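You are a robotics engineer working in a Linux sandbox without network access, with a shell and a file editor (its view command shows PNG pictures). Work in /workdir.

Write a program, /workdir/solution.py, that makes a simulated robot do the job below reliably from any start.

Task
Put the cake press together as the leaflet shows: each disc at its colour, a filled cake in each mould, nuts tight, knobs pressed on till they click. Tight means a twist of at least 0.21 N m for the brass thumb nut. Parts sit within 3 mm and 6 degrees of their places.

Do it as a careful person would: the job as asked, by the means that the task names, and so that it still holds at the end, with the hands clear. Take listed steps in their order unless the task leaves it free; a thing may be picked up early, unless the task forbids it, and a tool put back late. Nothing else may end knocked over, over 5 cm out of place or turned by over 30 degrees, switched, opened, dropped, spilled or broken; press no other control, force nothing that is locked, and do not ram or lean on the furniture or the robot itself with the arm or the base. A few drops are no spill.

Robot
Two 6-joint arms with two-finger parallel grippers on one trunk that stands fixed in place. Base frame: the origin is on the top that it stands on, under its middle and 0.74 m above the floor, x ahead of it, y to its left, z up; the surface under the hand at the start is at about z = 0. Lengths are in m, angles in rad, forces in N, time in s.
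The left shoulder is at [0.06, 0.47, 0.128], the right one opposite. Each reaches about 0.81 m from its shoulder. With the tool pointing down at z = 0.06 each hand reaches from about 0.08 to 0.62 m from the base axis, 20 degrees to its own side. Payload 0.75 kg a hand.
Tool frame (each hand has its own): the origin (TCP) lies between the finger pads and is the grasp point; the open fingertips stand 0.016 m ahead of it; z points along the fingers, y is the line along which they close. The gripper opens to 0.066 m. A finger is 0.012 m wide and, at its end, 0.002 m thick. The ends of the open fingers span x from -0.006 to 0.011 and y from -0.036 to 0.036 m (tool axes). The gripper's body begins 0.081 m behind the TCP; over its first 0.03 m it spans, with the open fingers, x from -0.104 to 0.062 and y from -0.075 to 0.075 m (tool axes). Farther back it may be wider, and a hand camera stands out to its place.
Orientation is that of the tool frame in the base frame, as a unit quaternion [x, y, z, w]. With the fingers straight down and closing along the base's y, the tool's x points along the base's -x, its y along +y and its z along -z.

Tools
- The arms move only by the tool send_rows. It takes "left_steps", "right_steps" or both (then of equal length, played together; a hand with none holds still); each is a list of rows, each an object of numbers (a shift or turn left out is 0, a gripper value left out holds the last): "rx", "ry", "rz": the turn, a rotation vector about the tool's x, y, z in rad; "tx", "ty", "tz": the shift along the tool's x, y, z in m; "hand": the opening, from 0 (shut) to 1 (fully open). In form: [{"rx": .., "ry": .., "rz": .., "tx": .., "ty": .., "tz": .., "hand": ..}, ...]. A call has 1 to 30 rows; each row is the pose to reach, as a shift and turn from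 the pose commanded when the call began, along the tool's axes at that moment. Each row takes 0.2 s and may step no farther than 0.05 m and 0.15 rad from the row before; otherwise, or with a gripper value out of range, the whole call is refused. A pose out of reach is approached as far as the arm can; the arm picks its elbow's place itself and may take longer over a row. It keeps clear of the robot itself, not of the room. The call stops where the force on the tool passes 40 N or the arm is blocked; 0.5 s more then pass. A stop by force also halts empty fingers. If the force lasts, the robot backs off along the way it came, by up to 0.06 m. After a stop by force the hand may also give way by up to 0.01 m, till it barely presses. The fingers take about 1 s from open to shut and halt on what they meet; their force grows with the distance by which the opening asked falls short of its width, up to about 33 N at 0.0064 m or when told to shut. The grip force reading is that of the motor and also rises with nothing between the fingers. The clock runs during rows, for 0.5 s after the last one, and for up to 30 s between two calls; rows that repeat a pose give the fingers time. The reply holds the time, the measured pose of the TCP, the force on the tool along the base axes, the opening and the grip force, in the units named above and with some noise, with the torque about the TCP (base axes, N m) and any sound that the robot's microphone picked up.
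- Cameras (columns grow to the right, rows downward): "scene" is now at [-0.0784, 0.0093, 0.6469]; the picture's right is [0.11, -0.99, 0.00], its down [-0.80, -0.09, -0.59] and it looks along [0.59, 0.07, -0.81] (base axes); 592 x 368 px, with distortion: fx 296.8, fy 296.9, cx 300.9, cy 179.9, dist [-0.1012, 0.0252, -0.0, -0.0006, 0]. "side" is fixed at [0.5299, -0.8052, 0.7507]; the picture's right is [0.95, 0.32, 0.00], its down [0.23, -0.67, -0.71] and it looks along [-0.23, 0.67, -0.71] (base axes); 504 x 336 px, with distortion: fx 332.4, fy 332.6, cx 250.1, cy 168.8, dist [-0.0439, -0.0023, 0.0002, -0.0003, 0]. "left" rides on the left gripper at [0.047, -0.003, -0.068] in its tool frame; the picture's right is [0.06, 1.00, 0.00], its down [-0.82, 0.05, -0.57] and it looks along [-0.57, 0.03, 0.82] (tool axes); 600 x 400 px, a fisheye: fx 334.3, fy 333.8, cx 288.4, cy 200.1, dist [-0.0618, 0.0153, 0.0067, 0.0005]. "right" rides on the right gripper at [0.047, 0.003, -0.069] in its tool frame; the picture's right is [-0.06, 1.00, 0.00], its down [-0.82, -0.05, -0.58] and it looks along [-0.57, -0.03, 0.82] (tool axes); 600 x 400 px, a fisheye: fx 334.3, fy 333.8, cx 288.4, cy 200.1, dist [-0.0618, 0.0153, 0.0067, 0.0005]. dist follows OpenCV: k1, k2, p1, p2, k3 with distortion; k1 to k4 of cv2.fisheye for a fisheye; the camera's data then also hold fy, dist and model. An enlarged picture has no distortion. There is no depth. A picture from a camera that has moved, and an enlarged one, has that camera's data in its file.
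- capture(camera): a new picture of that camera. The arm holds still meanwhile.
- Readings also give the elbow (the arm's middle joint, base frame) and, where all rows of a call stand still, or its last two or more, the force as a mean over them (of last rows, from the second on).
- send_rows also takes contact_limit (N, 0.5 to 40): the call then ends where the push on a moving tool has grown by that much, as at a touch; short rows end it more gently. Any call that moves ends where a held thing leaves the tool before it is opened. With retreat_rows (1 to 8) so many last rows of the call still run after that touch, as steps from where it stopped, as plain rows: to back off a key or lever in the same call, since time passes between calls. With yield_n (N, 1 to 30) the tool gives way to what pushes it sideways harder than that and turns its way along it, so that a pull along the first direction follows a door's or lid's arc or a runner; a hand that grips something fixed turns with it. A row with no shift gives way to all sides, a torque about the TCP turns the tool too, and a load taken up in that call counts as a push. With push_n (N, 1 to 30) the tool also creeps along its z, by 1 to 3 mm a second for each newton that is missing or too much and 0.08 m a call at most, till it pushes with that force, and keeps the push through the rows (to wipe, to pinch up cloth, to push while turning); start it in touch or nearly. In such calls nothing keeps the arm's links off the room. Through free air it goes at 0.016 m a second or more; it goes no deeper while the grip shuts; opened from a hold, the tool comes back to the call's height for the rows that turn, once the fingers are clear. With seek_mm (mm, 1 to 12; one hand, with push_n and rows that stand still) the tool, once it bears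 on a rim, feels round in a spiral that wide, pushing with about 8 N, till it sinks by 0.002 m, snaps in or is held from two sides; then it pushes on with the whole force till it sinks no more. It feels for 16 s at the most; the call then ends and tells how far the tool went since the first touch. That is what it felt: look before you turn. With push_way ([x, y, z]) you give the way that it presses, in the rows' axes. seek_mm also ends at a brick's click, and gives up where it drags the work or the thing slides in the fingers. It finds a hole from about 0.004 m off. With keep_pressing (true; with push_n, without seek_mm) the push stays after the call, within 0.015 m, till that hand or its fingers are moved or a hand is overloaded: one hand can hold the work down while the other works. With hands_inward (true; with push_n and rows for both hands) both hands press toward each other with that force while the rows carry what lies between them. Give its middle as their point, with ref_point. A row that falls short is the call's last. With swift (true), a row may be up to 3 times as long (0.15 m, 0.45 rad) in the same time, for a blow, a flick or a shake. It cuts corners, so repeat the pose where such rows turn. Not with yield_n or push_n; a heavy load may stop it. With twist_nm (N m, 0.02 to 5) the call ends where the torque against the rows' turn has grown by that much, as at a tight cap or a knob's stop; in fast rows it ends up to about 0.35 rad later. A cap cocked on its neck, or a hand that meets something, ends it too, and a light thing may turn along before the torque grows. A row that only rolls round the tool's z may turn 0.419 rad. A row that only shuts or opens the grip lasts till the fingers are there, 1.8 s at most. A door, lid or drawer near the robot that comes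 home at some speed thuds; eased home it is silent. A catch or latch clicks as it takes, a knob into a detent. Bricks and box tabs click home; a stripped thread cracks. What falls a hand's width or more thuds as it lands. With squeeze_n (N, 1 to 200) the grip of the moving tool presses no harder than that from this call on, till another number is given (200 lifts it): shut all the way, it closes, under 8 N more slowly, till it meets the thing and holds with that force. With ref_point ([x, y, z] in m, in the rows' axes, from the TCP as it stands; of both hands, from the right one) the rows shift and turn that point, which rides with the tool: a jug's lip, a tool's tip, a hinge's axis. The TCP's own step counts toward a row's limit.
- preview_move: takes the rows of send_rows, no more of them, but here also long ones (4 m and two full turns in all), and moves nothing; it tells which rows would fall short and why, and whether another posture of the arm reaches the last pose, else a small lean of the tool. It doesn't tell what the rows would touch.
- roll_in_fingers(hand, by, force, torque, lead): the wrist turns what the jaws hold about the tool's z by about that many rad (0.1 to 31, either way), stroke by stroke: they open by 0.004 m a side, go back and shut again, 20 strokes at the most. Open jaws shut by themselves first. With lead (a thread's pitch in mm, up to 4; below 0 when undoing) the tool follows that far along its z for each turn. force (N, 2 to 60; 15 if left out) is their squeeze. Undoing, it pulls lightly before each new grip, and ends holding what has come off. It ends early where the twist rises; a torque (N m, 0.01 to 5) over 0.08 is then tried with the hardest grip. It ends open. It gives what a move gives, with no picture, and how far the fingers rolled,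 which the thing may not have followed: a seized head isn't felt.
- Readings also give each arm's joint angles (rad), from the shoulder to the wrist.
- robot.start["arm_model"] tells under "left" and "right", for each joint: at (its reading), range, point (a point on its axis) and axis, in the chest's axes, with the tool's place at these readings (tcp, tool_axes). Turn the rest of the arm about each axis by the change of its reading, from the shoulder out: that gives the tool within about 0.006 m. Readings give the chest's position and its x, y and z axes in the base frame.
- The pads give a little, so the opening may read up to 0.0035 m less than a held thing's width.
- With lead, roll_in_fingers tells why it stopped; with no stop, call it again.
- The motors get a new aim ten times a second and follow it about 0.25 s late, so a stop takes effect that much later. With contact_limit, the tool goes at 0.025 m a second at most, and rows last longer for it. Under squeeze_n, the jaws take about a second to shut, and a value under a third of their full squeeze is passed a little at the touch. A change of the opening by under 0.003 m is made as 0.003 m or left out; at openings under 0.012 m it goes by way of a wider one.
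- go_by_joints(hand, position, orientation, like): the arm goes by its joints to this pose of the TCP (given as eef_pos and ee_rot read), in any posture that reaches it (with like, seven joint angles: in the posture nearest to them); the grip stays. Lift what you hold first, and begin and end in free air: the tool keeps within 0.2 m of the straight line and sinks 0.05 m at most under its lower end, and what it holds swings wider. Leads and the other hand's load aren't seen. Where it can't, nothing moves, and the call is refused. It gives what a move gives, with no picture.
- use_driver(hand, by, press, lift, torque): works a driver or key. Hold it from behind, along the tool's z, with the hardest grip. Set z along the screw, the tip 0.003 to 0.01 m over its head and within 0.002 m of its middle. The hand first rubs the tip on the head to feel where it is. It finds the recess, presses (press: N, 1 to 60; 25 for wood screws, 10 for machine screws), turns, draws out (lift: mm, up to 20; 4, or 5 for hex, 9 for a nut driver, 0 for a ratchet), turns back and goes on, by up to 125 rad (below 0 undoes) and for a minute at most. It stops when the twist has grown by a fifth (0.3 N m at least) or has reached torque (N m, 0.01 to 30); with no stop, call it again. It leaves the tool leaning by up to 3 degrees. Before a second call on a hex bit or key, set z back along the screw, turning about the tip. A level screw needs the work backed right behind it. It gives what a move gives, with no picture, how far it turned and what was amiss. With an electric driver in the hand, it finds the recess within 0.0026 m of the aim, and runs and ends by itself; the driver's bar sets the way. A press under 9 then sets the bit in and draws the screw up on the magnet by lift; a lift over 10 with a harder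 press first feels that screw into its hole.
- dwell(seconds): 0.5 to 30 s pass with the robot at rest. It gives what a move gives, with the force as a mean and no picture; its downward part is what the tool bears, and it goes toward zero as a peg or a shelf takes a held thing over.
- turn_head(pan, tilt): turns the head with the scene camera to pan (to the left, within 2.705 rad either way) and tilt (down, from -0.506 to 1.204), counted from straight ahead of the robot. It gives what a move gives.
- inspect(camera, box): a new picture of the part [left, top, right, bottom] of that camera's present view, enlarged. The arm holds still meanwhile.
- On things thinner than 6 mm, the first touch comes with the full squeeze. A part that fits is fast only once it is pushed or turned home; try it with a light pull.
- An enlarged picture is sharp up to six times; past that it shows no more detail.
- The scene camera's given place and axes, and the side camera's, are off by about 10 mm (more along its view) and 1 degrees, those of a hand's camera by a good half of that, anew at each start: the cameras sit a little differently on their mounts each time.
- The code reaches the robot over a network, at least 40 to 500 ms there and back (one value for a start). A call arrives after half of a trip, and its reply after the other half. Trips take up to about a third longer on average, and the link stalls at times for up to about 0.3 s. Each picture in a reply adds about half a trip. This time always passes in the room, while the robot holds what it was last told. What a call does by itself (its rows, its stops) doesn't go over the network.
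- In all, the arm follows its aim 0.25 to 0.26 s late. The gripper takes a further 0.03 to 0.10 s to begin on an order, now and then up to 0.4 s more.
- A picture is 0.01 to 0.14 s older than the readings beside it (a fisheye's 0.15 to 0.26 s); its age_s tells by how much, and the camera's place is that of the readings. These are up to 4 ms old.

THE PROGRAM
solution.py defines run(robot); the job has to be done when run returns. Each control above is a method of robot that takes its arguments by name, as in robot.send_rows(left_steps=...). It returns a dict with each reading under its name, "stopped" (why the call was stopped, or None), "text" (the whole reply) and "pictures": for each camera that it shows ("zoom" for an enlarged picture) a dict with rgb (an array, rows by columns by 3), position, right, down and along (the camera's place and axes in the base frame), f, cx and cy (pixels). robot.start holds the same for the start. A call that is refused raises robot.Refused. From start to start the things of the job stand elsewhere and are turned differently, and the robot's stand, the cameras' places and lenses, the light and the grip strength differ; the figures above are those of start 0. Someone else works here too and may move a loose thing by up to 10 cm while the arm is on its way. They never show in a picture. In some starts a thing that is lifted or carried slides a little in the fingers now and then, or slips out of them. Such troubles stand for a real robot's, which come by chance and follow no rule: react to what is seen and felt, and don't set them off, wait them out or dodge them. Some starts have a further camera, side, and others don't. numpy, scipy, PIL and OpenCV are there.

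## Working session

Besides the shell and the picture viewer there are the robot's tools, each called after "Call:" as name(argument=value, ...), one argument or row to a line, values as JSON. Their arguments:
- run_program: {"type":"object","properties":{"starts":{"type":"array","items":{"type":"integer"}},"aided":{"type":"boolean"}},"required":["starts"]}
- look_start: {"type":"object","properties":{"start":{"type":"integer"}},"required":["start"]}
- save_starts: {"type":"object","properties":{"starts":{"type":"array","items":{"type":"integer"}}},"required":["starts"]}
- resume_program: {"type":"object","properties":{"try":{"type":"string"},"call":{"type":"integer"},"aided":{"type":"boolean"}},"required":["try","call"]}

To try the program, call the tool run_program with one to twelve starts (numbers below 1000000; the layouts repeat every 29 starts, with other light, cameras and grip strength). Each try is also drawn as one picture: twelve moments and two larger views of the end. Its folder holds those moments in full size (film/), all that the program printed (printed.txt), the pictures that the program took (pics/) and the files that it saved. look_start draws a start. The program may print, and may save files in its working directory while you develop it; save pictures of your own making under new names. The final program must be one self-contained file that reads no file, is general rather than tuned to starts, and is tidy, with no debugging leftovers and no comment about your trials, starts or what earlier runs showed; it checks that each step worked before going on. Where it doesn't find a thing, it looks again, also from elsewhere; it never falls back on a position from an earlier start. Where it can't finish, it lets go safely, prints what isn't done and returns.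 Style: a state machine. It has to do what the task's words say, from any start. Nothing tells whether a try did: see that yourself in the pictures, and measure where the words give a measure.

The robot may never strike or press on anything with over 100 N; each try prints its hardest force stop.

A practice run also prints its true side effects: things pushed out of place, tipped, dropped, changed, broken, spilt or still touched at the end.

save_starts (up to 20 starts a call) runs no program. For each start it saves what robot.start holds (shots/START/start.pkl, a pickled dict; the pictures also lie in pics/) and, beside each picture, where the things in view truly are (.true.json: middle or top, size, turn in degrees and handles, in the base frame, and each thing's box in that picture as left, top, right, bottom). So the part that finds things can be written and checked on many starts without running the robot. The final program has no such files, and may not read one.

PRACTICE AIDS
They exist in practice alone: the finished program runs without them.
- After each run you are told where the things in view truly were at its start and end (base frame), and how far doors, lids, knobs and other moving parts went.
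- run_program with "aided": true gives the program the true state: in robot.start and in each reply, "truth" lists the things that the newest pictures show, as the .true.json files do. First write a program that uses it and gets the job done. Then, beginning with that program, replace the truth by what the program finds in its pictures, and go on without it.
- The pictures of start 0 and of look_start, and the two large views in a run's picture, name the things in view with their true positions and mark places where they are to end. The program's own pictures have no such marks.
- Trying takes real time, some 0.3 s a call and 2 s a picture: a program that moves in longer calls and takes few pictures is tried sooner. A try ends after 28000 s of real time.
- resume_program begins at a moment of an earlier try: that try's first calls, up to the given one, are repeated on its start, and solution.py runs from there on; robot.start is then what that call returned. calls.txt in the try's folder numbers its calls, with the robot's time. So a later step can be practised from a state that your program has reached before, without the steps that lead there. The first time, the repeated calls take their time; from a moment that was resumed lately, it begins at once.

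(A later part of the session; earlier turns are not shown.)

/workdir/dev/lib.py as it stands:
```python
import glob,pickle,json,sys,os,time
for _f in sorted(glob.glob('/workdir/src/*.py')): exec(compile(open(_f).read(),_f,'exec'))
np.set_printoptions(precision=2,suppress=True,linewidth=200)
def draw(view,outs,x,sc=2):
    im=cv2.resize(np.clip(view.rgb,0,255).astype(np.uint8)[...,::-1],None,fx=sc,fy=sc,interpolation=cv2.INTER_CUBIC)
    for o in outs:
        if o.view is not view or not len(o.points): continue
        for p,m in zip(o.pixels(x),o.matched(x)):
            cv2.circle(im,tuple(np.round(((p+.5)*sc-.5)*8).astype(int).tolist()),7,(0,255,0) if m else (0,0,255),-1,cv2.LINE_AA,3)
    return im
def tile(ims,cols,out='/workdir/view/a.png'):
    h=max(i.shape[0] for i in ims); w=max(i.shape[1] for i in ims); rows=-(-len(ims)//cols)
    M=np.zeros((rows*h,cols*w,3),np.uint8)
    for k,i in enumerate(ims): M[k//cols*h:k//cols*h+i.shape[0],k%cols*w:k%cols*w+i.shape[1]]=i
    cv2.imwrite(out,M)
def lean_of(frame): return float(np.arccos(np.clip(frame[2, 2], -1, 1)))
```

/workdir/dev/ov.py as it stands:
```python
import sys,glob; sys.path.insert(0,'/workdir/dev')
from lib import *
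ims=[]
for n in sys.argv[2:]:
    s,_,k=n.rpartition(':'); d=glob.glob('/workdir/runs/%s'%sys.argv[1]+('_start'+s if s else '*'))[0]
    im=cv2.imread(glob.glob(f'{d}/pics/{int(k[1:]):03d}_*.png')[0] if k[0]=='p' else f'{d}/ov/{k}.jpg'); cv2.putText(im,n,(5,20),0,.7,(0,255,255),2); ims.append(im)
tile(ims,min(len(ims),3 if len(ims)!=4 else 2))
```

Call:
run_program(
  starts=[17,20,23,25,27,2],
  aided=true,
)

```text
start 17: the program ran to its end; ended at 2091 s after 1028 calls; force stops 0; side effects: none; picture: runs/058_start17/film.png
truly, at the start (base frame, m): red pattern disc middle [0.38, 0.146, 0.007], turned -67.0 degrees; tall ring mould middle [0.267, 0.316, 0.025], turned -127.0 degrees; filled cake middle [0.234, -0.44, 0.017], turned -106.0 degrees; plunger middle [0.207, -0.295, 0.057], turned 84.0 degrees; yellow pattern disc middle [0.531, 0.187, 0.007], turned -109.0 degrees; tall ring mould middle [0.344, 0.45, 0.025], turned 55.0 degrees; filled cake middle [0.306, -0.46, 0.017], turned -36.0 degrees; plunger middle [0.411, -0.275, 0.057], turned 7.0 degrees; green pattern disc middle [0.267, 0.202, 0.007], turned 152.0 degrees; tall ring mould middle [0.454, 0.316, 0.025], turned 168.0 degrees; filled cake middle [0.378, -0.481, 0.017], turned 34.0 degrees; plunger middle [0.384, -0.188, 0.057], turned -170.0 degrees; guide bar middle [0.207, -0.028, 0.006], turned -90.0 degrees; black knob middle [0.109, 0.13, 0.014], turned 129.0 degrees; black knob middle [0.167, 0.195, 0.014], turned -5.0 degrees; black knob middle [0.155, 0.283, 0.014], turned 112.0 degrees
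truly, at the end (base frame, m): red pattern disc middle [0.301, 0.048, 0.023], turned -97.0 degrees; tall ring mould middle [0.3, -0.035, 0.041], turned 64.0 degrees; filled cake middle [0.3, -0.036, 0.043], turned -59.0 degrees; plunger middle [0.3, -0.036, 0.113], turned 94.0 degrees; yellow pattern disc middle [0.3, -0.035, 0.023], turned -141.0 degrees; tall ring mould middle [0.3, -0.117, 0.041], turned -45.0 degrees; filled cake middle [0.3, 0.048, 0.043], turned 43.0 degrees; plunger middle [0.3, 0.047, 0.113], turned 48.0 degrees; green pattern disc middle [0.3, -0.116, 0.023], turned 83.0 degrees; tall ring mould middle [0.3, 0.047, 0.041], turned 129.0 degrees; filled cake middle [0.3, -0.118, 0.043], turned 90.0 degrees; plunger middle [0.299, -0.117, 0.113], turned -150.0 degrees; guide bar middle [0.299, -0.036, 0.108], turned -90.0 degrees; black knob middle [0.299, -0.117, 0.171], turned 148.0 degrees; black knob middle [0.3, 0.047, 0.171], turned 15.0 degrees; black knob middle [0.3, -0.036, 0.171], turned 72.0 degrees

start 20: the program ran to its end; ended at 1964 s after 1016 calls; force stops 0; side effects: none; picture: runs/058_start20/film.png
truly, at the start (base frame, m): red pattern disc middle [0.388, 0.285, 0.007], turned 10.0 degrees; tall ring mould middle [0.359, 0.514, 0.025], turned 132.0 degrees; filled cake middle [0.274, -0.336, 0.017], turned -101.0 degrees; plunger middle [0.565, -0.296, 0.057], turned 50.0 degrees; yellow pattern disc middle [0.425, 0.186, 0.007], turned -19.0 degrees; tall ring mould middle [0.367, 0.373, 0.025], turned -88.0 degrees; filled cake middle [0.347, -0.35, 0.017], turned -31.0 degrees; plunger middle [0.217, -0.188, 0.057], turned -67.0 degrees; green pattern disc middle [0.282, 0.297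, 0.007], turned 77.0 degrees; tall ring mould middle [0.638, 0.388, 0.025], turned 5.0 degrees; filled cake middle [0.421, -0.365, 0.017], turned 39.0 degrees; plunger middle [0.557, -0.201, 0.057], turned 108.0 degrees; guide bar middle [0.422, -0.037, 0.006], turned -89.0 degrees; black knob middle [0.211, 0.298, 0.014], turned -121.0 degrees; black knob middle [0.13, 0.288, 0.014], turned -79.0 degrees; black knob middle [0.227, 0.445, 0.014], turned -85.0 degrees
truly, at the end (base frame, m): red pattern disc middle [0.3, 0.148, 0.023], turned -11.0 degrees; tall ring mould middle [0.3, 0.148, 0.041], turned 61.0 degrees; filled cake middle [0.301, 0.147, 0.043], turned 114.0 degrees; plunger middle [0.301, 0.065, 0.113], turned 131.0 degrees; yellow pattern disc middle [0.301, 0.065, 0.023], turned -37.0 degrees; tall ring mould middle [0.301, 0.065, 0.041], turned -128.0 degrees; filled cake middle [0.299, 0.065, 0.043], turned -148.0 degrees; plunger middle [0.3, 0.147, 0.113], turned -17.0 degrees; green pattern disc middle [0.3, -0.018, 0.023], turned 26.0 degrees; tall ring mould middle [0.3, -0.019, 0.041], turned -25.0 degrees; filled cake middle [0.301, -0.019, 0.043], turned 86.0 degrees; plunger middle [0.3, -0.018, 0.113], turned 167.0 degrees; guide bar middle [0.301, 0.065, 0.108], turned -90.0 degrees; black knob middle [0.211, 0.298, 0.014], turned -121.0 degrees; black knob middle [0.13, 0.288, 0.014], turned -79.0 degrees; black knob middle [0.227, 0.445, 0.014], turned -85.0 degrees
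Setback in SINK_CAKE: the cake does not leave the fingers
Setback in SINK_CAKE: the cake does not leave the fingers
Setback in SINK_CAKE: the cake does not leave the fingers
Setback in SCREW: the nut hangs askew on its stud
Setback in LOWER: the nut does not go down into its place
Setback in VERIFY: the nut is not where it was put
Setback in ALIGN: the nut is not in the fingers as it was
Setback in VERIFY: the nut is not where it was put
Setback in APPROACH: the nut is not where it was
Setback in ALIGN: the nut is not in the fingers as it was
Setback in CARRY: the nut is not in the fingers as it was
Not done: nut 1, nut 2, knob 1, knob 2, knob 3

start 23: the program ran to its end; ended at 1799 s after 908 calls; force stops 0; side effects: none; picture: runs/058_start23/film.png
truly, at the start (base frame, m): red pattern disc middle [0.324, 0.206, 0.007], turned 163.0 degrees; tall ring mould middle [0.222, 0.417, 0.025], turned -89.0 degrees; filled cake middle [0.215, -0.351, 0.017], turned -91.0 degrees; plunger middle [0.133, -0.228, 0.057], turned 43.0 degrees; yellow pattern disc middle [0.406, 0.21, 0.007], turned -162.0 degrees; tall ring mould middle [0.374, 0.306, 0.025], turned -76.0 degrees; filled cake middle [0.29, -0.353, 0.017], turned -21.0 degrees; plunger middle [0.233, -0.226, 0.057], turned -109.0 degrees; green pattern disc middle [0.288, 0.309, 0.007], turned -126.0 degrees; tall ring mould middle [0.528, 0.316, 0.025], turned 23.0 degrees; filled cake middle [0.365, -0.354, 0.017], turned 49.0 degrees; plunger middle [0.419, -0.235, 0.057], turned -20.0 degrees; guide bar middle [0.377, -0.025, 0.006], turned -99.0 degrees; black knob middle [0.112, 0.215, 0.014], turned 42.0 degrees; black knob middle [0.059, 0.304, 0.014], turned -89.0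 degrees; black knob middle [0.187, 0.354, 0.014], turned -87.0 degrees
truly, at the end (base frame, m): red pattern disc middle [0.251, 0.097, 0.023], turned 125.0 degrees; tall ring mould middle [0.25, 0.097, 0.041], turned -128.0 degrees; filled cake middle [0.251, 0.015, 0.043], turned -63.0 degrees; plunger middle [0.25, 0.015, 0.113], turned 43.0 degrees; yellow pattern disc middle [0.25, 0.015, 0.023], turned 165.0 degrees; tall ring mould middle [0.25, -0.067, 0.041], turned -116.0 degrees; filled cake middle [0.251, -0.066, 0.043], turned 20.0 degrees; plunger middle [0.25, -0.067, 0.113], turned -98.0 degrees; green pattern disc middle [0.251, -0.067, 0.023], turned -146.0 degrees; tall ring mould middle [0.25, 0.015, 0.041], turned -31.0 degrees; filled cake middle [0.251, 0.096, 0.043], turned 95.0 degrees; plunger middle [0.25, 0.097, 0.113], turned 33.0 degrees; guide bar middle [0.251, 0.015, 0.108], turned -90.0 degrees; black knob middle [0.112, 0.215, 0.014], turned 42.0 degrees; black knob middle [0.059, 0.304, 0.014], turned -89.0 degrees; black knob middle [0.187, 0.354, 0.014], turned -87.0 degrees
Setback in CARRY: the left arm was stopped: stopped in row 9 (left hand): the held thing left the tool; the commanded pose is now the measured one
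Setback in VERIFY: the nut is not where it was put
Setback in GRASP: the left arm was stopped: stopped in row 7 (left hand): the held thing left the tool; the commanded pose is now the measured one
Setback in ALIGN: the nut is not in the fingers as it was
Setback in CARRY: the nut is not in the fingers as it was
Setback in ALIGN: the nut is not in the fingers as it was
Setback in CARRY: the nut is not in the fingers as it was
Setback in ALIGN: the nut is not in the fingers as it was
Setback in CARRY: the nut is not in the fingers as it was
Not done: nut 1, nut 2, knob 1, knob 2, knob 3

start 25: the program ran to its end; ended at 1978 s after 1014 calls; force stops 0; side effects: none; picture: runs/058_start25/film.png
truly, at the start (base frame, m): red pattern disc middle [0.375, 0.375, 0.007], turned -65.0 degrees; tall ring mould middle [0.285, 0.484, 0.025], turned 4.0 degrees; filled cake middle [0.283, -0.291, 0.017], turned -92.0 degrees; plunger middle [0.06, 0.096, 0.057], turned 83.0 degrees; yellow pattern disc middle [0.549, 0.3, 0.007], turned 170.0 degrees; tall ring mould middle [0.376, 0.468, 0.025], turned 160.0 degrees; filled cake middle [0.358, -0.294, 0.017], turned -22.0 degrees; plunger middle [0.389, -0.119, 0.057], turned -163.0 degrees; green pattern disc middle [0.246, 0.313, 0.007], turned 93.0 degrees; tall ring mould middle [0.55, 0.451, 0.025], turned 136.0 degrees; filled cake middle [0.433, -0.297, 0.017], turned 48.0 degrees; plunger middle [0.398, -0.007, 0.057], turned 116.0 degrees; guide bar middle [0.21, 0.059, 0.006], turned -89.0 degrees; black knob middle [0.082, 0.289, 0.014], turned 88.0 degrees; black knob middle [0.006, 0.286, 0.014], turned -85.0 degrees; black knob middle [0.217, 0.42, 0.014], turned -161.0 degrees
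truly, at the end (base frame, m): red pattern disc middle [0.299, 0.147, 0.023], turned -85.0 degrees; tall ring mould middle [0.3, -0.016, 0.041], turned -56.0 degrees; filled cake middle [0.3, -0.017, 0.043], turned -70.0 degrees; plunger middle [0.301, 0.146, 0.113], turned 121.0 degrees; yellow pattern disc middle [0.301, 0.065, 0.023], turned 40.0 degrees; tall ring mould middle [0.3, 0.146, 0.041], turned 100.0 degrees; filled cake middle [0.299, 0.066, 0.043], turned 15.0 degrees; plunger middle [0.299, -0.016, 0.113], turned -161.0 degrees; green pattern disc middle [0.3, -0.016, 0.023], turned 33.0 degrees; tall ring mould middle [0.3, 0.066, 0.041], turned 77.0 degrees; filled cake middle [0.301, 0.145, 0.043], turned 113.0 degrees; plunger middle [0.3, 0.066, 0.113], turned 113.0 degrees; guide bar middle [0.3, 0.065, 0.108], turned 90.0 degrees; black knob middle [0.3, 0.066, 0.171], turned 118.0 degrees; black knob middle [0.301, 0.146, 0.171], turned -5.0 degrees; black knob middle [0.299, -0.016, 0.171], turned 10.0 degrees

start 27: the program ran to its end; ended at 1479 s after 674 calls; force stops 0; side effects: none; picture: runs/058_start27/film.png
truly, at the start (base frame, m): red pattern disc middle [0.4, 0.197, 0.007], turned 122.0 degrees; tall ring mould middle [0.244, 0.334, 0.025], turned 77.0 degrees; filled cake middle [0.299, -0.475, 0.017], turned -74.0 degrees; plunger middle [0.446, -0.07, 0.057], turned -35.0 degrees; yellow pattern disc middle [0.588, 0.208, 0.007], turned 124.0 degrees; tall ring mould middle [0.403, 0.399, 0.025], turned 118.0 degrees; filled cake middle [0.371, -0.455, 0.017], turned -4.0 degrees; plunger middle [0.402, -0.203, 0.057], turned -41.0 degrees; green pattern disc middle [0.306, 0.248, 0.007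], turned 150.0 degrees; tall ring mould middle [0.533, 0.352, 0.025], turned 138.0 degrees; filled cake middle [0.443, -0.434, 0.017], turned 66.0 degrees; plunger middle [0.403, -0.316, 0.057], turned 8.0 degrees; guide bar middle [0.185, -0.004, 0.006], turned -105.0 degrees; black knob middle [0.091, 0.166, 0.014], turned -89.0 degrees; black knob middle [0.233, 0.214, 0.014], turned -74.0 degrees; black knob middle [0.135, 0.3, 0.014], turned -56.0 degrees
truly, at the end (base frame, m): red pattern disc middle [0.299, 0.047, 0.023], turned 111.0 degrees; tall ring mould middle [0.3, -0.036, 0.041], turned -168.0 degrees; filled cake middle [0.301, 0.048, 0.043], turned -9.0 degrees; plunger middle [0.299, -0.036, 0.113], turned 115.0 degrees; yellow pattern disc middle [0.301, -0.036, 0.023], turned 92.0 degrees; tall ring mould middle [0.299, 0.047, 0.041], turned 68.0 degrees; filled cake middle [0.3, -0.034, 0.043], turned 51.0 degrees; plunger middle [0.322, -0.09, 0.024], turned 62.0 degrees; green pattern disc middle [0.3, -0.118, 0.023], turned -62.0 degrees; tall ring mould middle [0.299, -0.119, 0.041], turned 99.0 degrees; filled cake middle [0.299, -0.117, 0.043], turned 117.0 degrees; plunger middle [0.3, 0.047, 0.113], turned -144.0 degrees; guide bar middle [0.185, -0.004, 0.006], turned -105.0 degrees; black knob middle [0.091, 0.166, 0.014], turned -89.0 degrees; black knob middle [0.233, 0.214, 0.014], turned -74.0 degrees; black knob middle [0.135, 0.3, 0.014], turned -56.0 degrees
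Setback in APPROACH: the mould is not where it was
Setback in CARRY: the right arm was stopped: stopped in row 8 (right hand): the held thing left the tool; the commanded pose is now the measured one
Setback in CHOOSE: no plunger can be taken
Setback in CHOOSE: no plunger can be taken
Setback in CHOOSE: no plunger can be taken
Setback in CHOOSE: no plunger can be taken
Setback in CHOOSE: no plunger can be taken
Setback in CHOOSE: no plunger can be taken
Setback in CHOOSE: no plunger can be taken
Setback in CHOOSE: no plunger can be taken
Not done: plunger 3, bar 1, nut 1, nut 2, knob 1, knob 2, knob 3

start 2: the program ran to its end; ended at 1974 s after 1041 calls; force stops 0; side effects: none; picture: runs/058_start2/film.png
truly, at the start (base frame, m): red pattern disc middle [0.385, 0.237, 0.007], turned -86.0 degrees; tall ring mould middle [0.316, 0.391, 0.025], turned 176.0 degrees; filled cake middle [0.403, -0.272, 0.017], turned -87.0 degrees; plunger middle [0.009, -0.125, 0.057], turned 107.0 degrees; yellow pattern disc middle [0.388, 0.31, 0.007], turned 180.0 degrees; tall ring mould middle [0.472, 0.357, 0.025], turned 179.0 degrees; filled cake middle [0.478, -0.269, 0.017], turned -17.0 degrees; plunger middle [0.417, 0.116, 0.057], turned 123.0 degrees; green pattern disc middle [0.3, 0.317, 0.007], turned -84.0 degrees; tall ring mould middle [0.579, 0.461, 0.025], turned -28.0 degrees; filled cake middle [0.553, -0.265, 0.017], turned 53.0 degrees; plunger middle [0.403, -0.012, 0.057], turned -63.0 degrees; guide bar middle [0.127, 0.039, 0.006], turned -73.0 degrees; black knob middle [0.127, 0.26, 0.014], turned -76.0 degrees; black knob middle [0.215, 0.276, 0.014], turned -95.0 degrees; black knob middle [0.06, 0.345, 0.014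], turned 86.0 degrees
truly, at the end (base frame, m): red pattern disc middle [0.3, 0.147, 0.023], turned -102.0 degrees; tall ring mould middle [0.3, 0.065, 0.041], turned 136.0 degrees; filled cake middle [0.302, 0.064, 0.043], turned -51.0 degrees; plunger middle [0.299, 0.065, 0.113], turned 116.0 degrees; yellow pattern disc middle [0.3, 0.066, 0.023], turned 129.0 degrees; tall ring mould middle [0.301, -0.016, 0.041], turned 141.0 degrees; filled cake middle [0.302, -0.018, 0.043], turned 14.0 degrees; plunger middle [0.301, 0.146, 0.113], turned 122.0 degrees; green pattern disc middle [0.301, -0.016, 0.023], turned 137.0 degrees; tall ring mould middle [0.301, 0.146, 0.041], turned -85.0 degrees; filled cake middle [0.301, 0.145, 0.043], turned 105.0 degrees; plunger middle [0.301, -0.016, 0.113], turned -51.0 degrees; guide bar middle [0.3, 0.065, 0.108], turned -90.0 degrees; black knob middle [0.301, 0.146, 0.171], turned -37.0 degrees; black knob middle [0.299, 0.065, 0.171], turned -66.0 degrees; black knob middle [0.3, -0.016, 0.171], turned -129.0 degrees
Setback in APPROACH: the disc is not where it was
Setback in CARRY: the left arm was stopped: stopped in row 7 (left hand): the held thing left the tool; the commanded pose is now the measured one
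```

```bash
cd /workdir/dev; cat sum.py; grep -v "    ov" ../runs/058_start27/log.txt | grep -n -B8 -A12 "held thing left" | cut -c1-170 | head -50
```

```text
import sys,glob,re
for d in sorted(glob.glob('/workdir/runs/%s'%sys.argv[1]+'*'*('start' not in sys.argv[1]))):
    out=[];cur=d.split('/')[-1]
    for l in open(d+'/log.txt'):
        l=l.rstrip(); w=l.split()
        if not w: continue
        if l.startswith('CHOOSE'):
            out.append(cur); m=re.search(r'cpu=\S+ (\w+ \d \w)\w+ (\w+).*lean (\S+) cost (\S+)',l)
            cur='%s %s'%(w[1],'%s%s l%s c%s:'%(m[1],'' if m[2]=='final' else ' RELAY',m[3],m[4]) if m else 'CHOOSE')
        elif w[0].startswith('ov'):
            m=float(w[3][2:])
            if m<.5: cur+=' %s:%s%.2f'%(w[0],w[1].replace('find_','')[:4],m)
        elif w[0] in('GRASP',) and len(w)>4: cur+=' '+w[4]
        elif w[0].startswith('VERIFY'): cur+=' '+w[2]+' '+' '.join(w[5:])
        elif w[0].isupper() and w[0] in('APPROACH','GRASP','CARRY','LOWER','RELEASE','ALIGN','CALIBRATE','RECOVER','ACCEPT','VIEW_CAKE','BRACE_ROD','SEARCH'): pass
        elif w[0].isupper(): cur+=' '+w[0]+w[1]
        elif 'out of reach' in l: cur+='' if cur.endswith('OOR') else ' '+w[0]+('body' if 'body' in l else '')+'OOR'
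        elif 'torque grew' in l: pass
        elif w[0][0]=='#' and 'left the tool' in l and 'heard' not in l: cur+=' '+w[0]+'LEFT'
        elif l.endswith('heard: snap'): cur+=' snap'
        elif w[0]=='!!': cur+='\n   '+l[:110].replace('Setback in ','')
        else: cur+='\n      '+l.strip()[:int(sys.argv[3]) if len(sys.argv)>3 else 230]
    out.append(cur); print('\n'.join(out[int(sys.argv[2]) if len(sys.argv)>2 else 0:]))
116-  VERIFY_CAKE #481 t=973 cpu=0.1 part-goal [-0.1 2.4 0.0] tilt 0.0 TRUE [0.8 2.0 0.0] tilt 0
117-  CENTRE_CAKE #482 t=991 cpu=0.1 
118-  VIEW_CAKE #492 t=996 cpu=0.7 
119-  VERIFY_CAKE #495 t=996 cpu=0.1 part-goal [-0.8 0.9 0.0] tilt 0.0 TRUE [-0.2 0.0 0.0] tilt 0
120-  ACCEPT #496 t=996 cpu=0.0 
121-CHOOSE #496 t=996 cpu=0.8 plunger 0 right final from [400.8 -202.9 -0.0] lean 10 cost 3.9
122-  APPROACH #496 t=1005 cpu=0.3 
123-  GRASP #502 t=1013 cpu=0.0 w=10.7 part-goal [101.6 -251.2 -43.0]
124:    #511 send_rows: stopped in row 8 (right hand): the held thing left the tool; the commanded pose is now the measured one
125:!! Setback in CARRY: the right arm was stopped: stopped in row 8 (right hand): the held thing left the tool; the commanded pose is now the measured one
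126-  CARRY #505 t=1022 cpu=0.6 w=0.0 part-goal [94.2 -160.4 43.6]
127-  RECOVER #511 t=1024 cpu=0.0 
128-  SURVEY #513 t=1032 cpu=7.3 
129-  CALIBRATE #524 t=1032 cpu=0.0 
130-  SEARCH #524 t=1032 cpu=0.0 
131-CHOOSE #524 t=1032 cpu=3.5 plunger 0 right final from [401.1 -315.6 -0.0] lean 10 cost 4.2
132-  APPROACH #524 t=1055 cpu=0.4 
133-  GRASP #530 t=1062 cpu=0.0 w=10.7 part-goal [101.1 -362.7 -42.1]
134-  CARRY #533 t=1103 cpu=1.4 w=10.7 part-goal [-0.4 -1.4 18.7]
135-  ALIGN #546 t=1109 cpu=0.4 w=10.7 part-goal [-1.6 1.0 12.1]
136-  ENTER #551 t=1117 cpu=0.1 w=10.7 part-goal [-0.4 -0.5 2.3]
137-  LOWER #556 t=1119 cpu=0.0 
```

View /workdir/runs/058_start27/film.png

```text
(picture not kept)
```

```bash
cd /workdir/dev; cat so.py | head -30; python so.py 2>&1 | tail -30 | cut -c1-220
```

```text
"""all slip-outs"""
from harness import *
for d in sorted(glob.glob('/workdir/runs/%s*'%sys.argv[1])):
    run=os.path.basename(d)
    if not os.path.exists(d+'/replies.pkl'): continue
    R={n:(name,kw,r) for n,name,kw,r in pickle.load(open(d+'/replies.pkl','rb'))}
    cks=sorted(glob.glob(d+'/ck/*'),key=os.path.getmtime)
    for n,(name,kw,r) in R.items():
        if r.get('stopped') and 'left the tool' in str(r['stopped']):
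            ck=[f for f in cks if int(os.path.basename(f)[:4])<n][-1]
            try: A=upgrade(load(ck)[0])
            except Exception as e: print(run,n,'?'); continue
            a=A.arm; a.read(r)
            k=sum('GRASP' in f for f in cks[:cks.index(ck)+1])
            print(run,n,os.path.basename(ck)[5:-4],A.job[0].name,'grasp#',k,'from pick',f1((a.tool[:3,3]-A.transfer.pick.tool[:3,3])*1000),'w',f1(a.opening*1000),r.get('heard'),str(r['stopped'])[:60])
Traceback (most recent call last):
  File "/workdir/dev/so.py", line 3, in <module>
    for d in sorted(glob.glob('/workdir/runs/%s*'%sys.argv[1])):
                                                  ~~~~~~~~^^^
IndexError: list index out of range
```

```bash
cd /workdir/dev; awk '/CHOOSE.*nut 0/{f=1} f' ../runs/058_start23/log.txt | grep -v "CALIBRATE\|SEARCH.*cpu=0.0" | cut -c1-130 | head -75
```

```text
CHOOSE #618 t=1199 cpu=9.5 nut 0 right to [110.0 60.0] from [78.2 -119.4 -0.0] lean 0 cost 4.1
    ov275 find_part nut m=0.62 [-0.7 0.9 0.1 0.0 -0.0 -0.0]
    ov276 find_part nut m=0.70 [0.0 -0.3 0.1 -0.0 0.0 -0.0]
  APPROACH #618 t=1222 cpu=2.1 
  GRASP #624 t=1229 cpu=0.0 w=28.9 part-goal [-32.5 -178.5 13.9]
    ov277 part_in_fingers nut m=0.50 [-0.3 -0.0 -0.0 0.0 0.0 -0.0]
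    ov278 part_in_fingers nut m=0.47 [-1.5 -0.0 2.2 0.1 0.0 -0.0]
    ov279 part_in_fingers nut m=0.47 [-1.5 -0.0 2.2 0.1 0.0 -0.0]
    ov280 part_in_fingers nut m=0.52 [-0.2 0.0 -0.0 0.0 -0.0 -0.0]
    ov281 part_in_fingers nut m=0.55 [-0.1 -0.2 0.1 -0.3 0.0 0.0]
    ov282 part_in_fingers nut m=0.54 [-0.2 -0.2 0.2 -0.3 0.0 0.0]
    ov283 part_in_fingers nut m=0.59 [-0.1 0.0 -0.0 0.0 -0.0 -0.0]
    ov284 part_in_fingers nut m=0.57 [-0.3 -0.1 0.4 -0.1 0.0 -0.0]
    ov285 part_in_fingers nut m=0.58 [-0.2 -0.1 0.4 -0.1 0.0 -0.0]
  CARRY #627 t=1245 cpu=0.9 w=28.9 part-goal [1.4 -0.5 23.7]
    ov286 part_in_fingers nut m=0.54 [-0.3 0.0 0.0 -0.0 0.0 -0.0]
    ov287 part_in_fingers nut m=0.58 [-0.6 -0.1 0.7 -0.2 0.0 0.0]
    ov288 part_in_fingers nut m=0.60 [-0.6 -0.1 0.8 -0.2 0.0 0.0]
  ALIGN #636 t=1248 cpu=0.2 w=28.9 part-goal [0.4 0.4 3.2]
  LOWER #638 t=1250 cpu=0.0 
  RELEASE #639 t=1253 cpu=0.0 
    ov289 find_placed nut m=0.68 [0.6 0.2 0.0 -0.0 0.0 0.0]
  VERIFY #641 t=1253 cpu=0.1 part-goal [1.3 0.1 0.0] tilt 0.0 
CHOOSE #642 t=1253 cpu=1.0 nut 0 left final from [111.3 60.1 0.0] lean 0 cost 0.0
    ov290 find_part nut m=0.66 [0.6 -1.4 -0.1 0.0 0.0 0.0]
    ov291 find_part nut m=0.68 [-0.1 -0.2 -0.0 0.0 -0.0 0.0]
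  APPROACH #642 t=1284 cpu=3.3 
  GRASP #652 t=1292 cpu=0.0 w=28.1 part-goal [-137.6 -93.9 -99.9]
    ov292 part_in_fingers nut m=0.64 [-0.0 0.0 -0.0 0.0 -0.0 0.0]
    ov293 part_in_fingers nut m=0.59 [-0.2 -0.0 0.6 0.0 0.0 0.0]
    ov294 part_in_fingers nut m=0.62 [-0.3 -0.0 0.6 0.0 0.0 0.0]
    ov295 part_in_fingers nut m=0.65 [-0.1 -0.0 -0.0 -0.0 -0.0 -0.0]
    ov296 part_in_fingers nut m=0.61 [-0.8 -0.1 1.2 -0.1 0.0 -0.0]
    ov297 part_in_fingers nut m=0.61 [-0.7 -0.1 1.2 -0.1 0.0 -0.0]
    ov298 part_in_fingers nut m=0.35 [0.1 0.0 0.0 0.0 -0.0 0.0]
    ov299 part_in_fingers nut m=0.52 [-2.5 -0.0 6.5 -0.2 0.0 -0.0]
    ov300 part_in_fingers nut m=0.56 [-2.6 0.0 6.7 -0.1 0.0 -0.0]
  CARRY #655 t=1306 cpu=0.7 w=28.1 part-goal [-0.2 0.5 22.0]
    ov301 part_in_fingers nut m=0.36 [0.2 0.0 0.0 0.0 0.0 0.0]
    ov302 part_in_fingers nut m=0.62 [-2.3 -0.0 6.2 -0.2 0.0 -0.0]
    ov303 part_in_fingers nut m=0.53 [-0.5 -0.1 4.2 0.0 -0.0 0.0]
    ov304 part_in_fingers nut m=0.30 [0.2 0.0 0.0 0.0 0.0 0.0]
    ov305 part_in_fingers nut m=0.32 [1.7 0.1 -2.6 0.1 0.0 0.0]
    ov306 part_in_fingers nut m=0.61 [-2.6 0.0 6.5 0.1 0.0 0.0]
  ALIGN #664 t=1311 cpu=0.3 w=28.1 part-goal [-0.2 0.2 13.5]
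  LOWER #668 t=1313 cpu=0.0 
  RELEASE #669 t=1317 cpu=0.0 
    ov307 find_placed nut m=0.21 [-5.0 4.8 -0.5 -0.0 -0.0 -0.0]
    ov308 find_placed nut m=0.28 [-0.1 7.4 -0.8 -0.0 0.0 0.0]
    ov309 find_placed nut m=0.25 [-3.2 2.6 -0.4 -0.0 -0.0 0.0]
!! Setback in VERIFY: the nut is not where it was put
  VERIFY #671 t=1323 cpu=0.5 part-goal [0.3 -0.1 3.8] tilt 0.0 
  RECOVER #676 t=1325 cpu=0.0 
  SURVEY #678 t=1332 cpu=4.7 
CHOOSE #689 t=1332 cpu=66.7 nut 0 right to [110.0 60.0] from [14.4 -136.0 -0.0] lean 0 cost 6.2
    ov310 find_part nut m=0.73 [-0.7 0.7 0.0 -0.0 -0.0 -0.0]
    ov311 find_part nut m=0.63 [0.3 0.0 -0.0 -0.0 -0.0 -0.0]
  APPROACH #689 t=1381 cpu=1.9 
  GRASP #696 t=1390 cpu=0.0 w=29.1 part-goal [-96.6 -195.0 14.1]
    ov312 part_in_fingers nut m=0.58 [-0.4 0.0 -0.0 0.0 -0.0 0.0]
    ov313 part_in_fingers nut m=0.48 [-0.3 0.2 -0.1 0.1 -0.0 0.0]
    ov314 part_in_fingers nut m=0.55 [-0.3 0.1 -0.2 0.0 -0.0 0.0]
    ov315 part_in_fingers nut m=0.58 [-0.3 0.0 -0.0 0.0 0.0 -0.0]
    ov316 part_in_fingers nut m=0.60 [-0.0 0.0 -0.6 0.1 -0.0 0.0]
    ov317 part_in_fingers nut m=0.60 [-0.0 0.1 -0.5 0.1 -0.0 0.0]
    ov318 part_in_fingers nut m=0.54 [-0.3 -0.0 -0.0 -0.0 0.0 -0.0]
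    ov319 part_in_fingers nut m=0.50 [0.2 0.1 -1.0 0.0 0.0 -0.0]
    ov320 part_in_fingers nut m=0.52 [0.2 0.1 -1.0 0.0 0.0 -0.0]
  CARRY #699 t=1409 cpu=1.1 w=29.1 part-goal [2.6 0.0 24.3]
    ov321 part_in_fingers nut m=0.64 [-0.4 -0.0 -0.0 -0.0 -0.0 0.0]
    ov322 part_in_fingers nut m=0.57 [-0.2 0.0 -0.4 0.1 0.0 -0.0]
    ov323 part_in_fingers nut m=0.57 [-0.2 0.0 -0.5 0.1 0.0 -0.0]
  ALIGN #708 t=1412 cpu=0.1 w=29.1 part-goal [0.5 1.3 3.4]
  LOWER #710 t=1414 cpu=0.0 
  RELEASE #711 t=1417 cpu=0.0 
```

```bash
cd /workdir/dev; python so.py 0 2>&1 | tail -30 | cut -c1-130; python sum.py 058_start23 | tail -22 | cut -c1-400; python ov.py 058_start23 295 300 306 307
```

```text
030_start7 250 GRASP cake grasp# 7 from pick [-1.9 0.2 0.9] w [43.1] None stopped in row 2 (right hand): the held thing left the t
030_start7 274 GRASP cake grasp# 8 from pick [-0.8 -0.6 -0.4] w [41.2] None stopped in row 2 (right hand): the held thing left the
030_start7 311 GRASP cake grasp# 9 from pick [-1.0 1.2 -0.1] w [42.5] None stopped in row 2 (right hand): the held thing left the 
030_start7 341 GRASP cake grasp# 10 from pick [-1.2 1.2 0.6] w [42.2] None stopped in row 2 (right hand): the held thing left the 
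030_start7 368 GRASP cake grasp# 11 from pick [-0.3 1.2 1.0] w [41.8] None stopped in row 2 (right hand): the held thing left the 
030_start7 395 GRASP cake grasp# 12 from pick [-1.8 1.1 -0.3] w [42.2] None stopped in row 2 (right hand): the held thing left the
030_start7 419 GRASP cake grasp# 13 from pick [-0.7 -1.1 0.5] w [41.5] None stopped in row 2 (right hand): the held thing left the
030_start7 444 GRASP cake grasp# 14 from pick [-1.2 0.4 -0.8] w [42.2] None stopped in row 2 (right hand): the held thing left the
030_start7 468 GRASP cake grasp# 15 from pick [0.1 -1.4 0.0] w [40.6] None stopped in row 2 (right hand): the held thing left the 
030_start8 302 GRASP cake grasp# 9 from pick [0.0 1.3 1.0] w [41.9] None stopped in row 1 (right hand): the held thing left the to
030_start8 351 GRASP cake grasp# 10 from pick [-0.2 1.9 0.7] w [41.6] None stopped in row 1 (right hand): the held thing left the 
030_start8 388 GRASP cake grasp# 11 from pick [-0.1 1.8 0.7] w [41.9] None stopped in row 2 (right hand): the held thing left the 
033_start19 272 GRASP cake grasp# 9 from pick [-1.3 2.3 14.6] w [22.6] None stopped in row 5 (right hand): the held thing left the
033_start19 294 GRASP cake grasp# 10 from pick [-1.3 1.1 14.8] w [24.2] None stopped in row 7 (right hand): the held thing left th
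033_start19 316 GRASP cake grasp# 11 from pick [-0.9 2.7 16.0] w [17.2] None stopped in row 5 (right hand): the held thing left th
037_start11 153 CARRY mould grasp# 4 from pick [1.3 1.2 135.6] w [0.0] None stopped in row 9 (left hand): the held thing left the 
037_start23 266 CARRY cake grasp# 8 from pick [36.9 71.0 134.6] w [17.4] thud stopped in row 11 (right hand): the held thing left 
037_start23 635 CARRY plunger grasp# 12 from pick [39.3 5.3 96.8] w [0.0] None stopped in row 7 (left hand): the held thing left t
037_start25 414 CARRY plunger grasp# 11 from pick [1.0 -1.4 84.9] w [0.0] None stopped in row 8 (left hand): the held thing left t
037_start27 558 CARRY nut grasp# 18 from pick [-1.1 0.2 111.6] w [0.0] None stopped in row 8 (right hand): the held thing left the
046_start25 225 CARRY cake grasp# 1 from pick [-50.4 359.5 136.9] w [16.2] thud stopped in row 10 (right hand): the held thing lef
046_start25 248 GRASP cake grasp# 2 from pick [1.7 -0.2 11.2] w [17.2] None stopped in row 4 (left hand): the held thing left the 
046_start25 275 CARRY cake grasp# 3 from pick [-61.8 -31.5 91.2] w [17.5] None stopped in row 9 (left hand): the held thing left t
046_start25 381 GRASP cake grasp# 6 from pick [-0.0 0.8 14.1] w [22.1] None stopped in row 5 (right hand): the held thing left the
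046_start25 404 GRASP cake grasp# 7 from pick [-0.6 1.3 13.0] w [21.8] None stopped in row 5 (right hand): the held thing left the
046_start25 445 GRASP cake grasp# 8 from pick [-0.1 1.9 14.1] w [21.5] None stopped in row 5 (right hand): the held thing left the
058_start2 630 CARRY nut grasp# 16 from pick [0.5 0.9 72.9] w [0.0] None stopped in row 7 (left hand): the held thing left the too
058_start23 446 CARRY plunger grasp# 11 from pick [1.1 -0.7 88.8] w [0.0] None stopped in row 9 (left hand): the held thing left t
058_start23 727 GRASP nut grasp# 19 from pick [1.0 -1.0 15.8] w [0.0] None stopped in row 7 (left hand): the held thing left the t
058_start27 511 CARRY plunger grasp# 12 from pick [-6.9 90.2 99.2] w [0.0] None stopped in row 8 (right hand): the held thing left
   !! CARRY: the left arm was stopped: stopped in row 9 (left hand): the held thing left the tool; the SURVEY#448
#460 plunger 0 l l0 c2.0: w=10.7 ENTER#487 t=973 [-0.1 -0.3 -2.9] tilt 0.4 TRUE [0.4 -0.1 0.0] tilt 0
#494 plunger 1 r l0 c0.2: w=10.7 ENTER#517 t=1036 [-0.4 0.7 -2.2] tilt 0.2 TRUE [0.5 -0.1 0.0] tilt 0
#526 plunger 2 r l0 c0.0: w=10.7 ENTER#547 ov247:part0.24 ov248:part0.45 ov251:part0.37 ENTER#556 t=1103 [0.7 1.2 -2.4] tilt 0.1 TRUE [1.5 0.9 0.0] tilt 0 CENTRE#564 t=1119 [0.1 0.5 -0.8] tilt 0.1 TRUE [0.5 -0.1 0.0] tilt 0
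#573 bar 0 r l0 c0.7: w=31.7 ENTER#607 t=1199 [0.5 0.1 0.7] tilt 0.1 TRUE [1.5 -0.1 0.0] tilt 0
#618 nut 0 r RELAY l0 c4.1: w=28.9 ov278:part0.47 ov279:part0.47 t=1253 [1.3 0.1 0.0] tilt 0.0
#642 nut 0 l l0 c0.0: w=28.1 ov298:part0.35 ov301:part0.36 ov304:part0.30 ov305:part0.32 ov307:plac0.21 ov308:plac0.28 ov309:plac0.25
   !! VERIFY: the nut is not where it was put t=1323 [0.3 -0.1 3.8] tilt 0.0 SURVEY#678
#689 nut 0 r RELAY l0 c6.2: w=29.1 ov313:part0.48 t=1417 [-0.0 0.2 0.0] tilt 0.0
#714 nut 0 l l0 c2.1: #727LEFT
   !! GRASP: the left arm was stopped: stopped in row 7 (left hand): the held thing left the tool; the w=0.0 SURVEY#729
#741 nut 0 l l0 c4.1: w=29.1 ov338:part0.29 ov339:part0.33 ov340:part0.35
   !! ALIGN: the nut is not in the fingers as it was ov341:part0.28 ov342:part0.25 ov343:part0.34
   !! CARRY: the nut is not in the fingers as it was ov344:part0.28 ov345:part0.26 ov346:part0.30 ov347:part0.23 ov348:part0.25 ov349:part0.39 ov350:part0.33 ov351:part0.33 ov352:part0.35 SET_DOWN#771 ov353:plac0.34 ov354:plac0.35 ov355:plac0.39 t=1574 [0.4 10.2 -0.0] tilt 0.0
#802 nut 0 l l0 c8.0: w=28.1 ov367:part0.36 ov368:part0.42 ov369:part0.45
   !! ALIGN: the nut is not in the fingers as it was ov370:part0.39 ov371:part0.40 ov372:part0.42
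   !! CARRY: the nut is not in the fingers as it was ov373:part0.33 ov374:part0.41 ov375:part0.41 ov376:part0.41 ov377:part0.45 ov378:part0.44 ov379:part0.35 ov380:part0.35 ov381:part0.42 SET_DOWN#831 t=1690 [-0.8 5.4 -0.0] tilt 0.0
#861 nut 0 l l0 c12.0: w=28.1 ov385:part0.49 ov394:part0.31 ov395:part0.35 ov396:part0.38
   !! ALIGN: the nut is not in the fingers as it was ov397:part0.34 ov398:part0.34 ov399:part0.40
   !! CARRY: the nut is not in the fingers as it was ov400:part0.29 ov401:part0.35 ov402:part0.41 ov403:part0.38 ov404:part0.36 ov406:part0.30 ov407:part0.37 ov408:part0.48 ov409:part0.26 ov410:part0.34 ov411:part0.40 SET_DOWN#893 ov412:plac0.26 ov413:plac0.30 ov414:plac0.36 t=1787 [-0.9 12.9 -0.0] tilt 0.0
#905 CHOOSE
   !! Not done: nut 1, nut 2, knob 1, knob 2, knob 3 GIVE_UP#905
```

View /workdir/view/a.png

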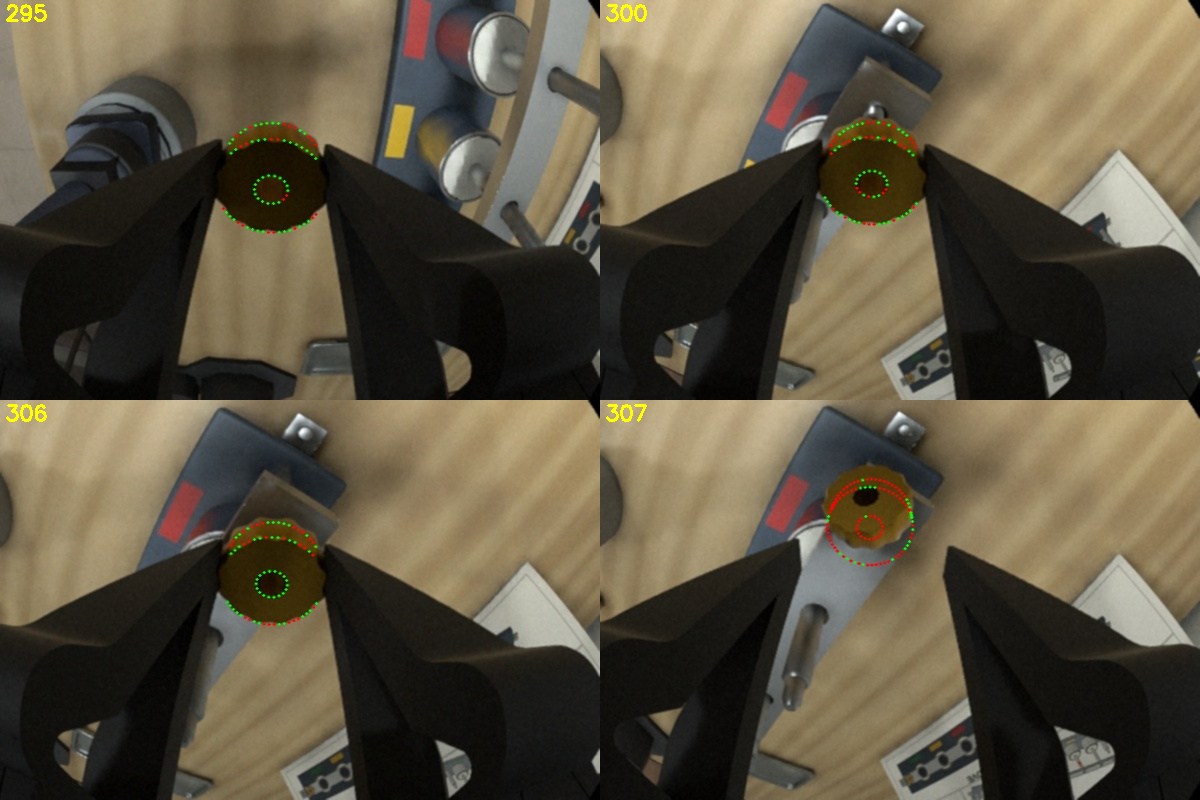

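```bash
cd /workdir/dev; awk '/CHOOSE.*nut 0.*final/{f=1} f' ../runs/058_start20/log.txt | grep -v "CALIBRATE\|SEARCH.*cpu=0.0" | cut -c1-110 | sed -n '1,1p;14,75p' | grep -v "part_in_fingers.*-0.0\]$" | head -60
```

```text
CHOOSE #727 t=1379 cpu=0.6 nut 0 left final from [149.1 -27.4 -0.0] lean 0 cost 0.0
    ov315 part_in_fingers nut m=0.62 [-0.0 -0.1 -0.1 -0.0 0.0 0.0]
  CARRY #740 t=1433 cpu=0.8 w=29.0 part-goal [0.1 0.1 21.8]
    ov316 part_in_fingers nut m=0.65 [-0.0 0.0 -0.0 0.0 0.0 0.0]
    ov317 part_in_fingers nut m=0.65 [0.1 -0.0 -0.3 -0.1 0.0 0.0]
    ov318 part_in_fingers nut m=0.65 [0.1 -0.0 -0.3 -0.1 0.0 0.0]
    ov319 part_in_fingers nut m=0.67 [-0.0 -0.0 -0.0 -0.0 0.0 0.0]
    ov320 part_in_fingers nut m=0.67 [0.1 -0.0 -0.3 -0.2 0.0 0.0]
    ov321 part_in_fingers nut m=0.65 [0.1 -0.0 -0.3 -0.3 0.0 0.0]
  ALIGN #749 t=1437 cpu=0.3 w=29.0 part-goal [0.1 0.1 14.0]
  LOWER #753 t=1439 cpu=0.0 
  RELEASE #754 t=1443 cpu=0.0 
    ov322 find_placed nut m=0.66 [0.2 -0.9 1.9 -0.0 -0.0 -0.0]
  VERIFY #756 t=1443 cpu=0.1 part-goal [0.2 -0.9 5.6] tilt 0.0 
    ov323 nut_on_stud nut m=0.56 [-0.0 -0.3 2.3 -0.0 0.0 0.0]
    ov324 nut_on_stud nut m=0.66 [-0.6 0.7 3.7 147.7 96.8 -0.0]
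!! Setback in SCREW: the nut hangs askew on its stud
  SCREW #757 t=1447 cpu=0.2 
  RECOVER #760 t=1449 cpu=0.0 
  SURVEY #762 t=1462 cpu=2.1 
CHOOSE #774 t=1462 cpu=3.8 nut 0 left final from [298.8 203.6 123.4] lean 10 cost 7.0
    ov325 find_part nut m=0.66 [-1.1 1.6 -0.1 -0.0 -0.0 -0.0]
    ov326 find_part nut m=0.60 [0.0 -0.3 -0.1 -0.0 -0.0 0.0]
  APPROACH #774 t=1480 cpu=0.9 
  GRASP #780 t=1487 cpu=0.0 w=29.0 part-goal [-2.5 2.1 24.7]
    ov327 part_in_fingers nut m=0.48 [-0.1 0.0 -0.0 0.0 -0.0 0.0]
    ov333 part_in_fingers nut m=0.43 [-0.1 0.0 0.0 0.0 -0.0 0.0]
  CARRY #783 t=1498 cpu=0.6 w=29.0 part-goal [-0.1 0.7 21.4]
  ALIGN #792 t=1502 cpu=0.3 w=29.0 part-goal [0.1 0.0 14.0]
!! Setback in LOWER: the nut does not go down into its place
  LOWER #796 t=1509 cpu=0.0 w=29.0 part-goal [1.4 -2.0 10.9]
  RECOVER #800 t=1510 cpu=0.0 w=29.0 part-goal [3.1 -4.1 1.7]
    ov347 part_in_fingers nut m=0.54 [-2.5 0.3 2.3 0.5 0.0 0.0]
  CARRY #801 t=1521 cpu=0.6 w=29.0 part-goal [-0.2 0.3 24.6]
    ov353 part_in_fingers nut m=0.55 [-2.3 0.0 1.7 0.2 0.0 0.0]
  ALIGN #810 t=1524 cpu=0.1 w=29.0 part-goal [0.3 -0.1 3.2]
  LOWER #812 t=1525 cpu=0.0 w=29.0 part-goal [0.4 -0.2 3.1]
  SET_DOWN #813 t=1527 cpu=0.0 
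  RELEASE #814 t=1530 cpu=0.0 
    ov354 find_placed nut m=0.27 [-1.9 5.7 0.0 -0.0 -0.0 0.0]
```

```bash
cd /workdir/dev; cat > ovc.py <<'E'
"""ovc.py RUN n... : centre crops of overlays, 2x"""
import sys,cv2,numpy as np,glob
run=sys.argv[1]; ims=[]
for n in sys.argv[2:]:
    d=glob.glob('/workdir/runs/%s'%(run if ':' not in n else run[:3]+'_start'+n.split(':')[0]))[0]; k=n.split(':')[-1]
    im=cv2.imread(d+'/ov/%s.jpg'%k)[20:260,160:400]; im=cv2.resize(im,None,fx=4/3,fy=4/3,interpolation=cv2.INTER_CUBIC)
    cv2.putText(im,n,(3,18),0,.6,(0,255,255),2); ims.append(im)
while len(ims)%4: ims.append(ims[0]*0)
cv2.imwrite('/workdir/view/a.png',np.vstack([np.hstack(ims[i:i+4]) for i in range(0,len(ims),4)]))
E
python ovc.py 058_start20 316 319 322 324 326 327 336 339 345 351 354 356
```

```text
(no output)
```

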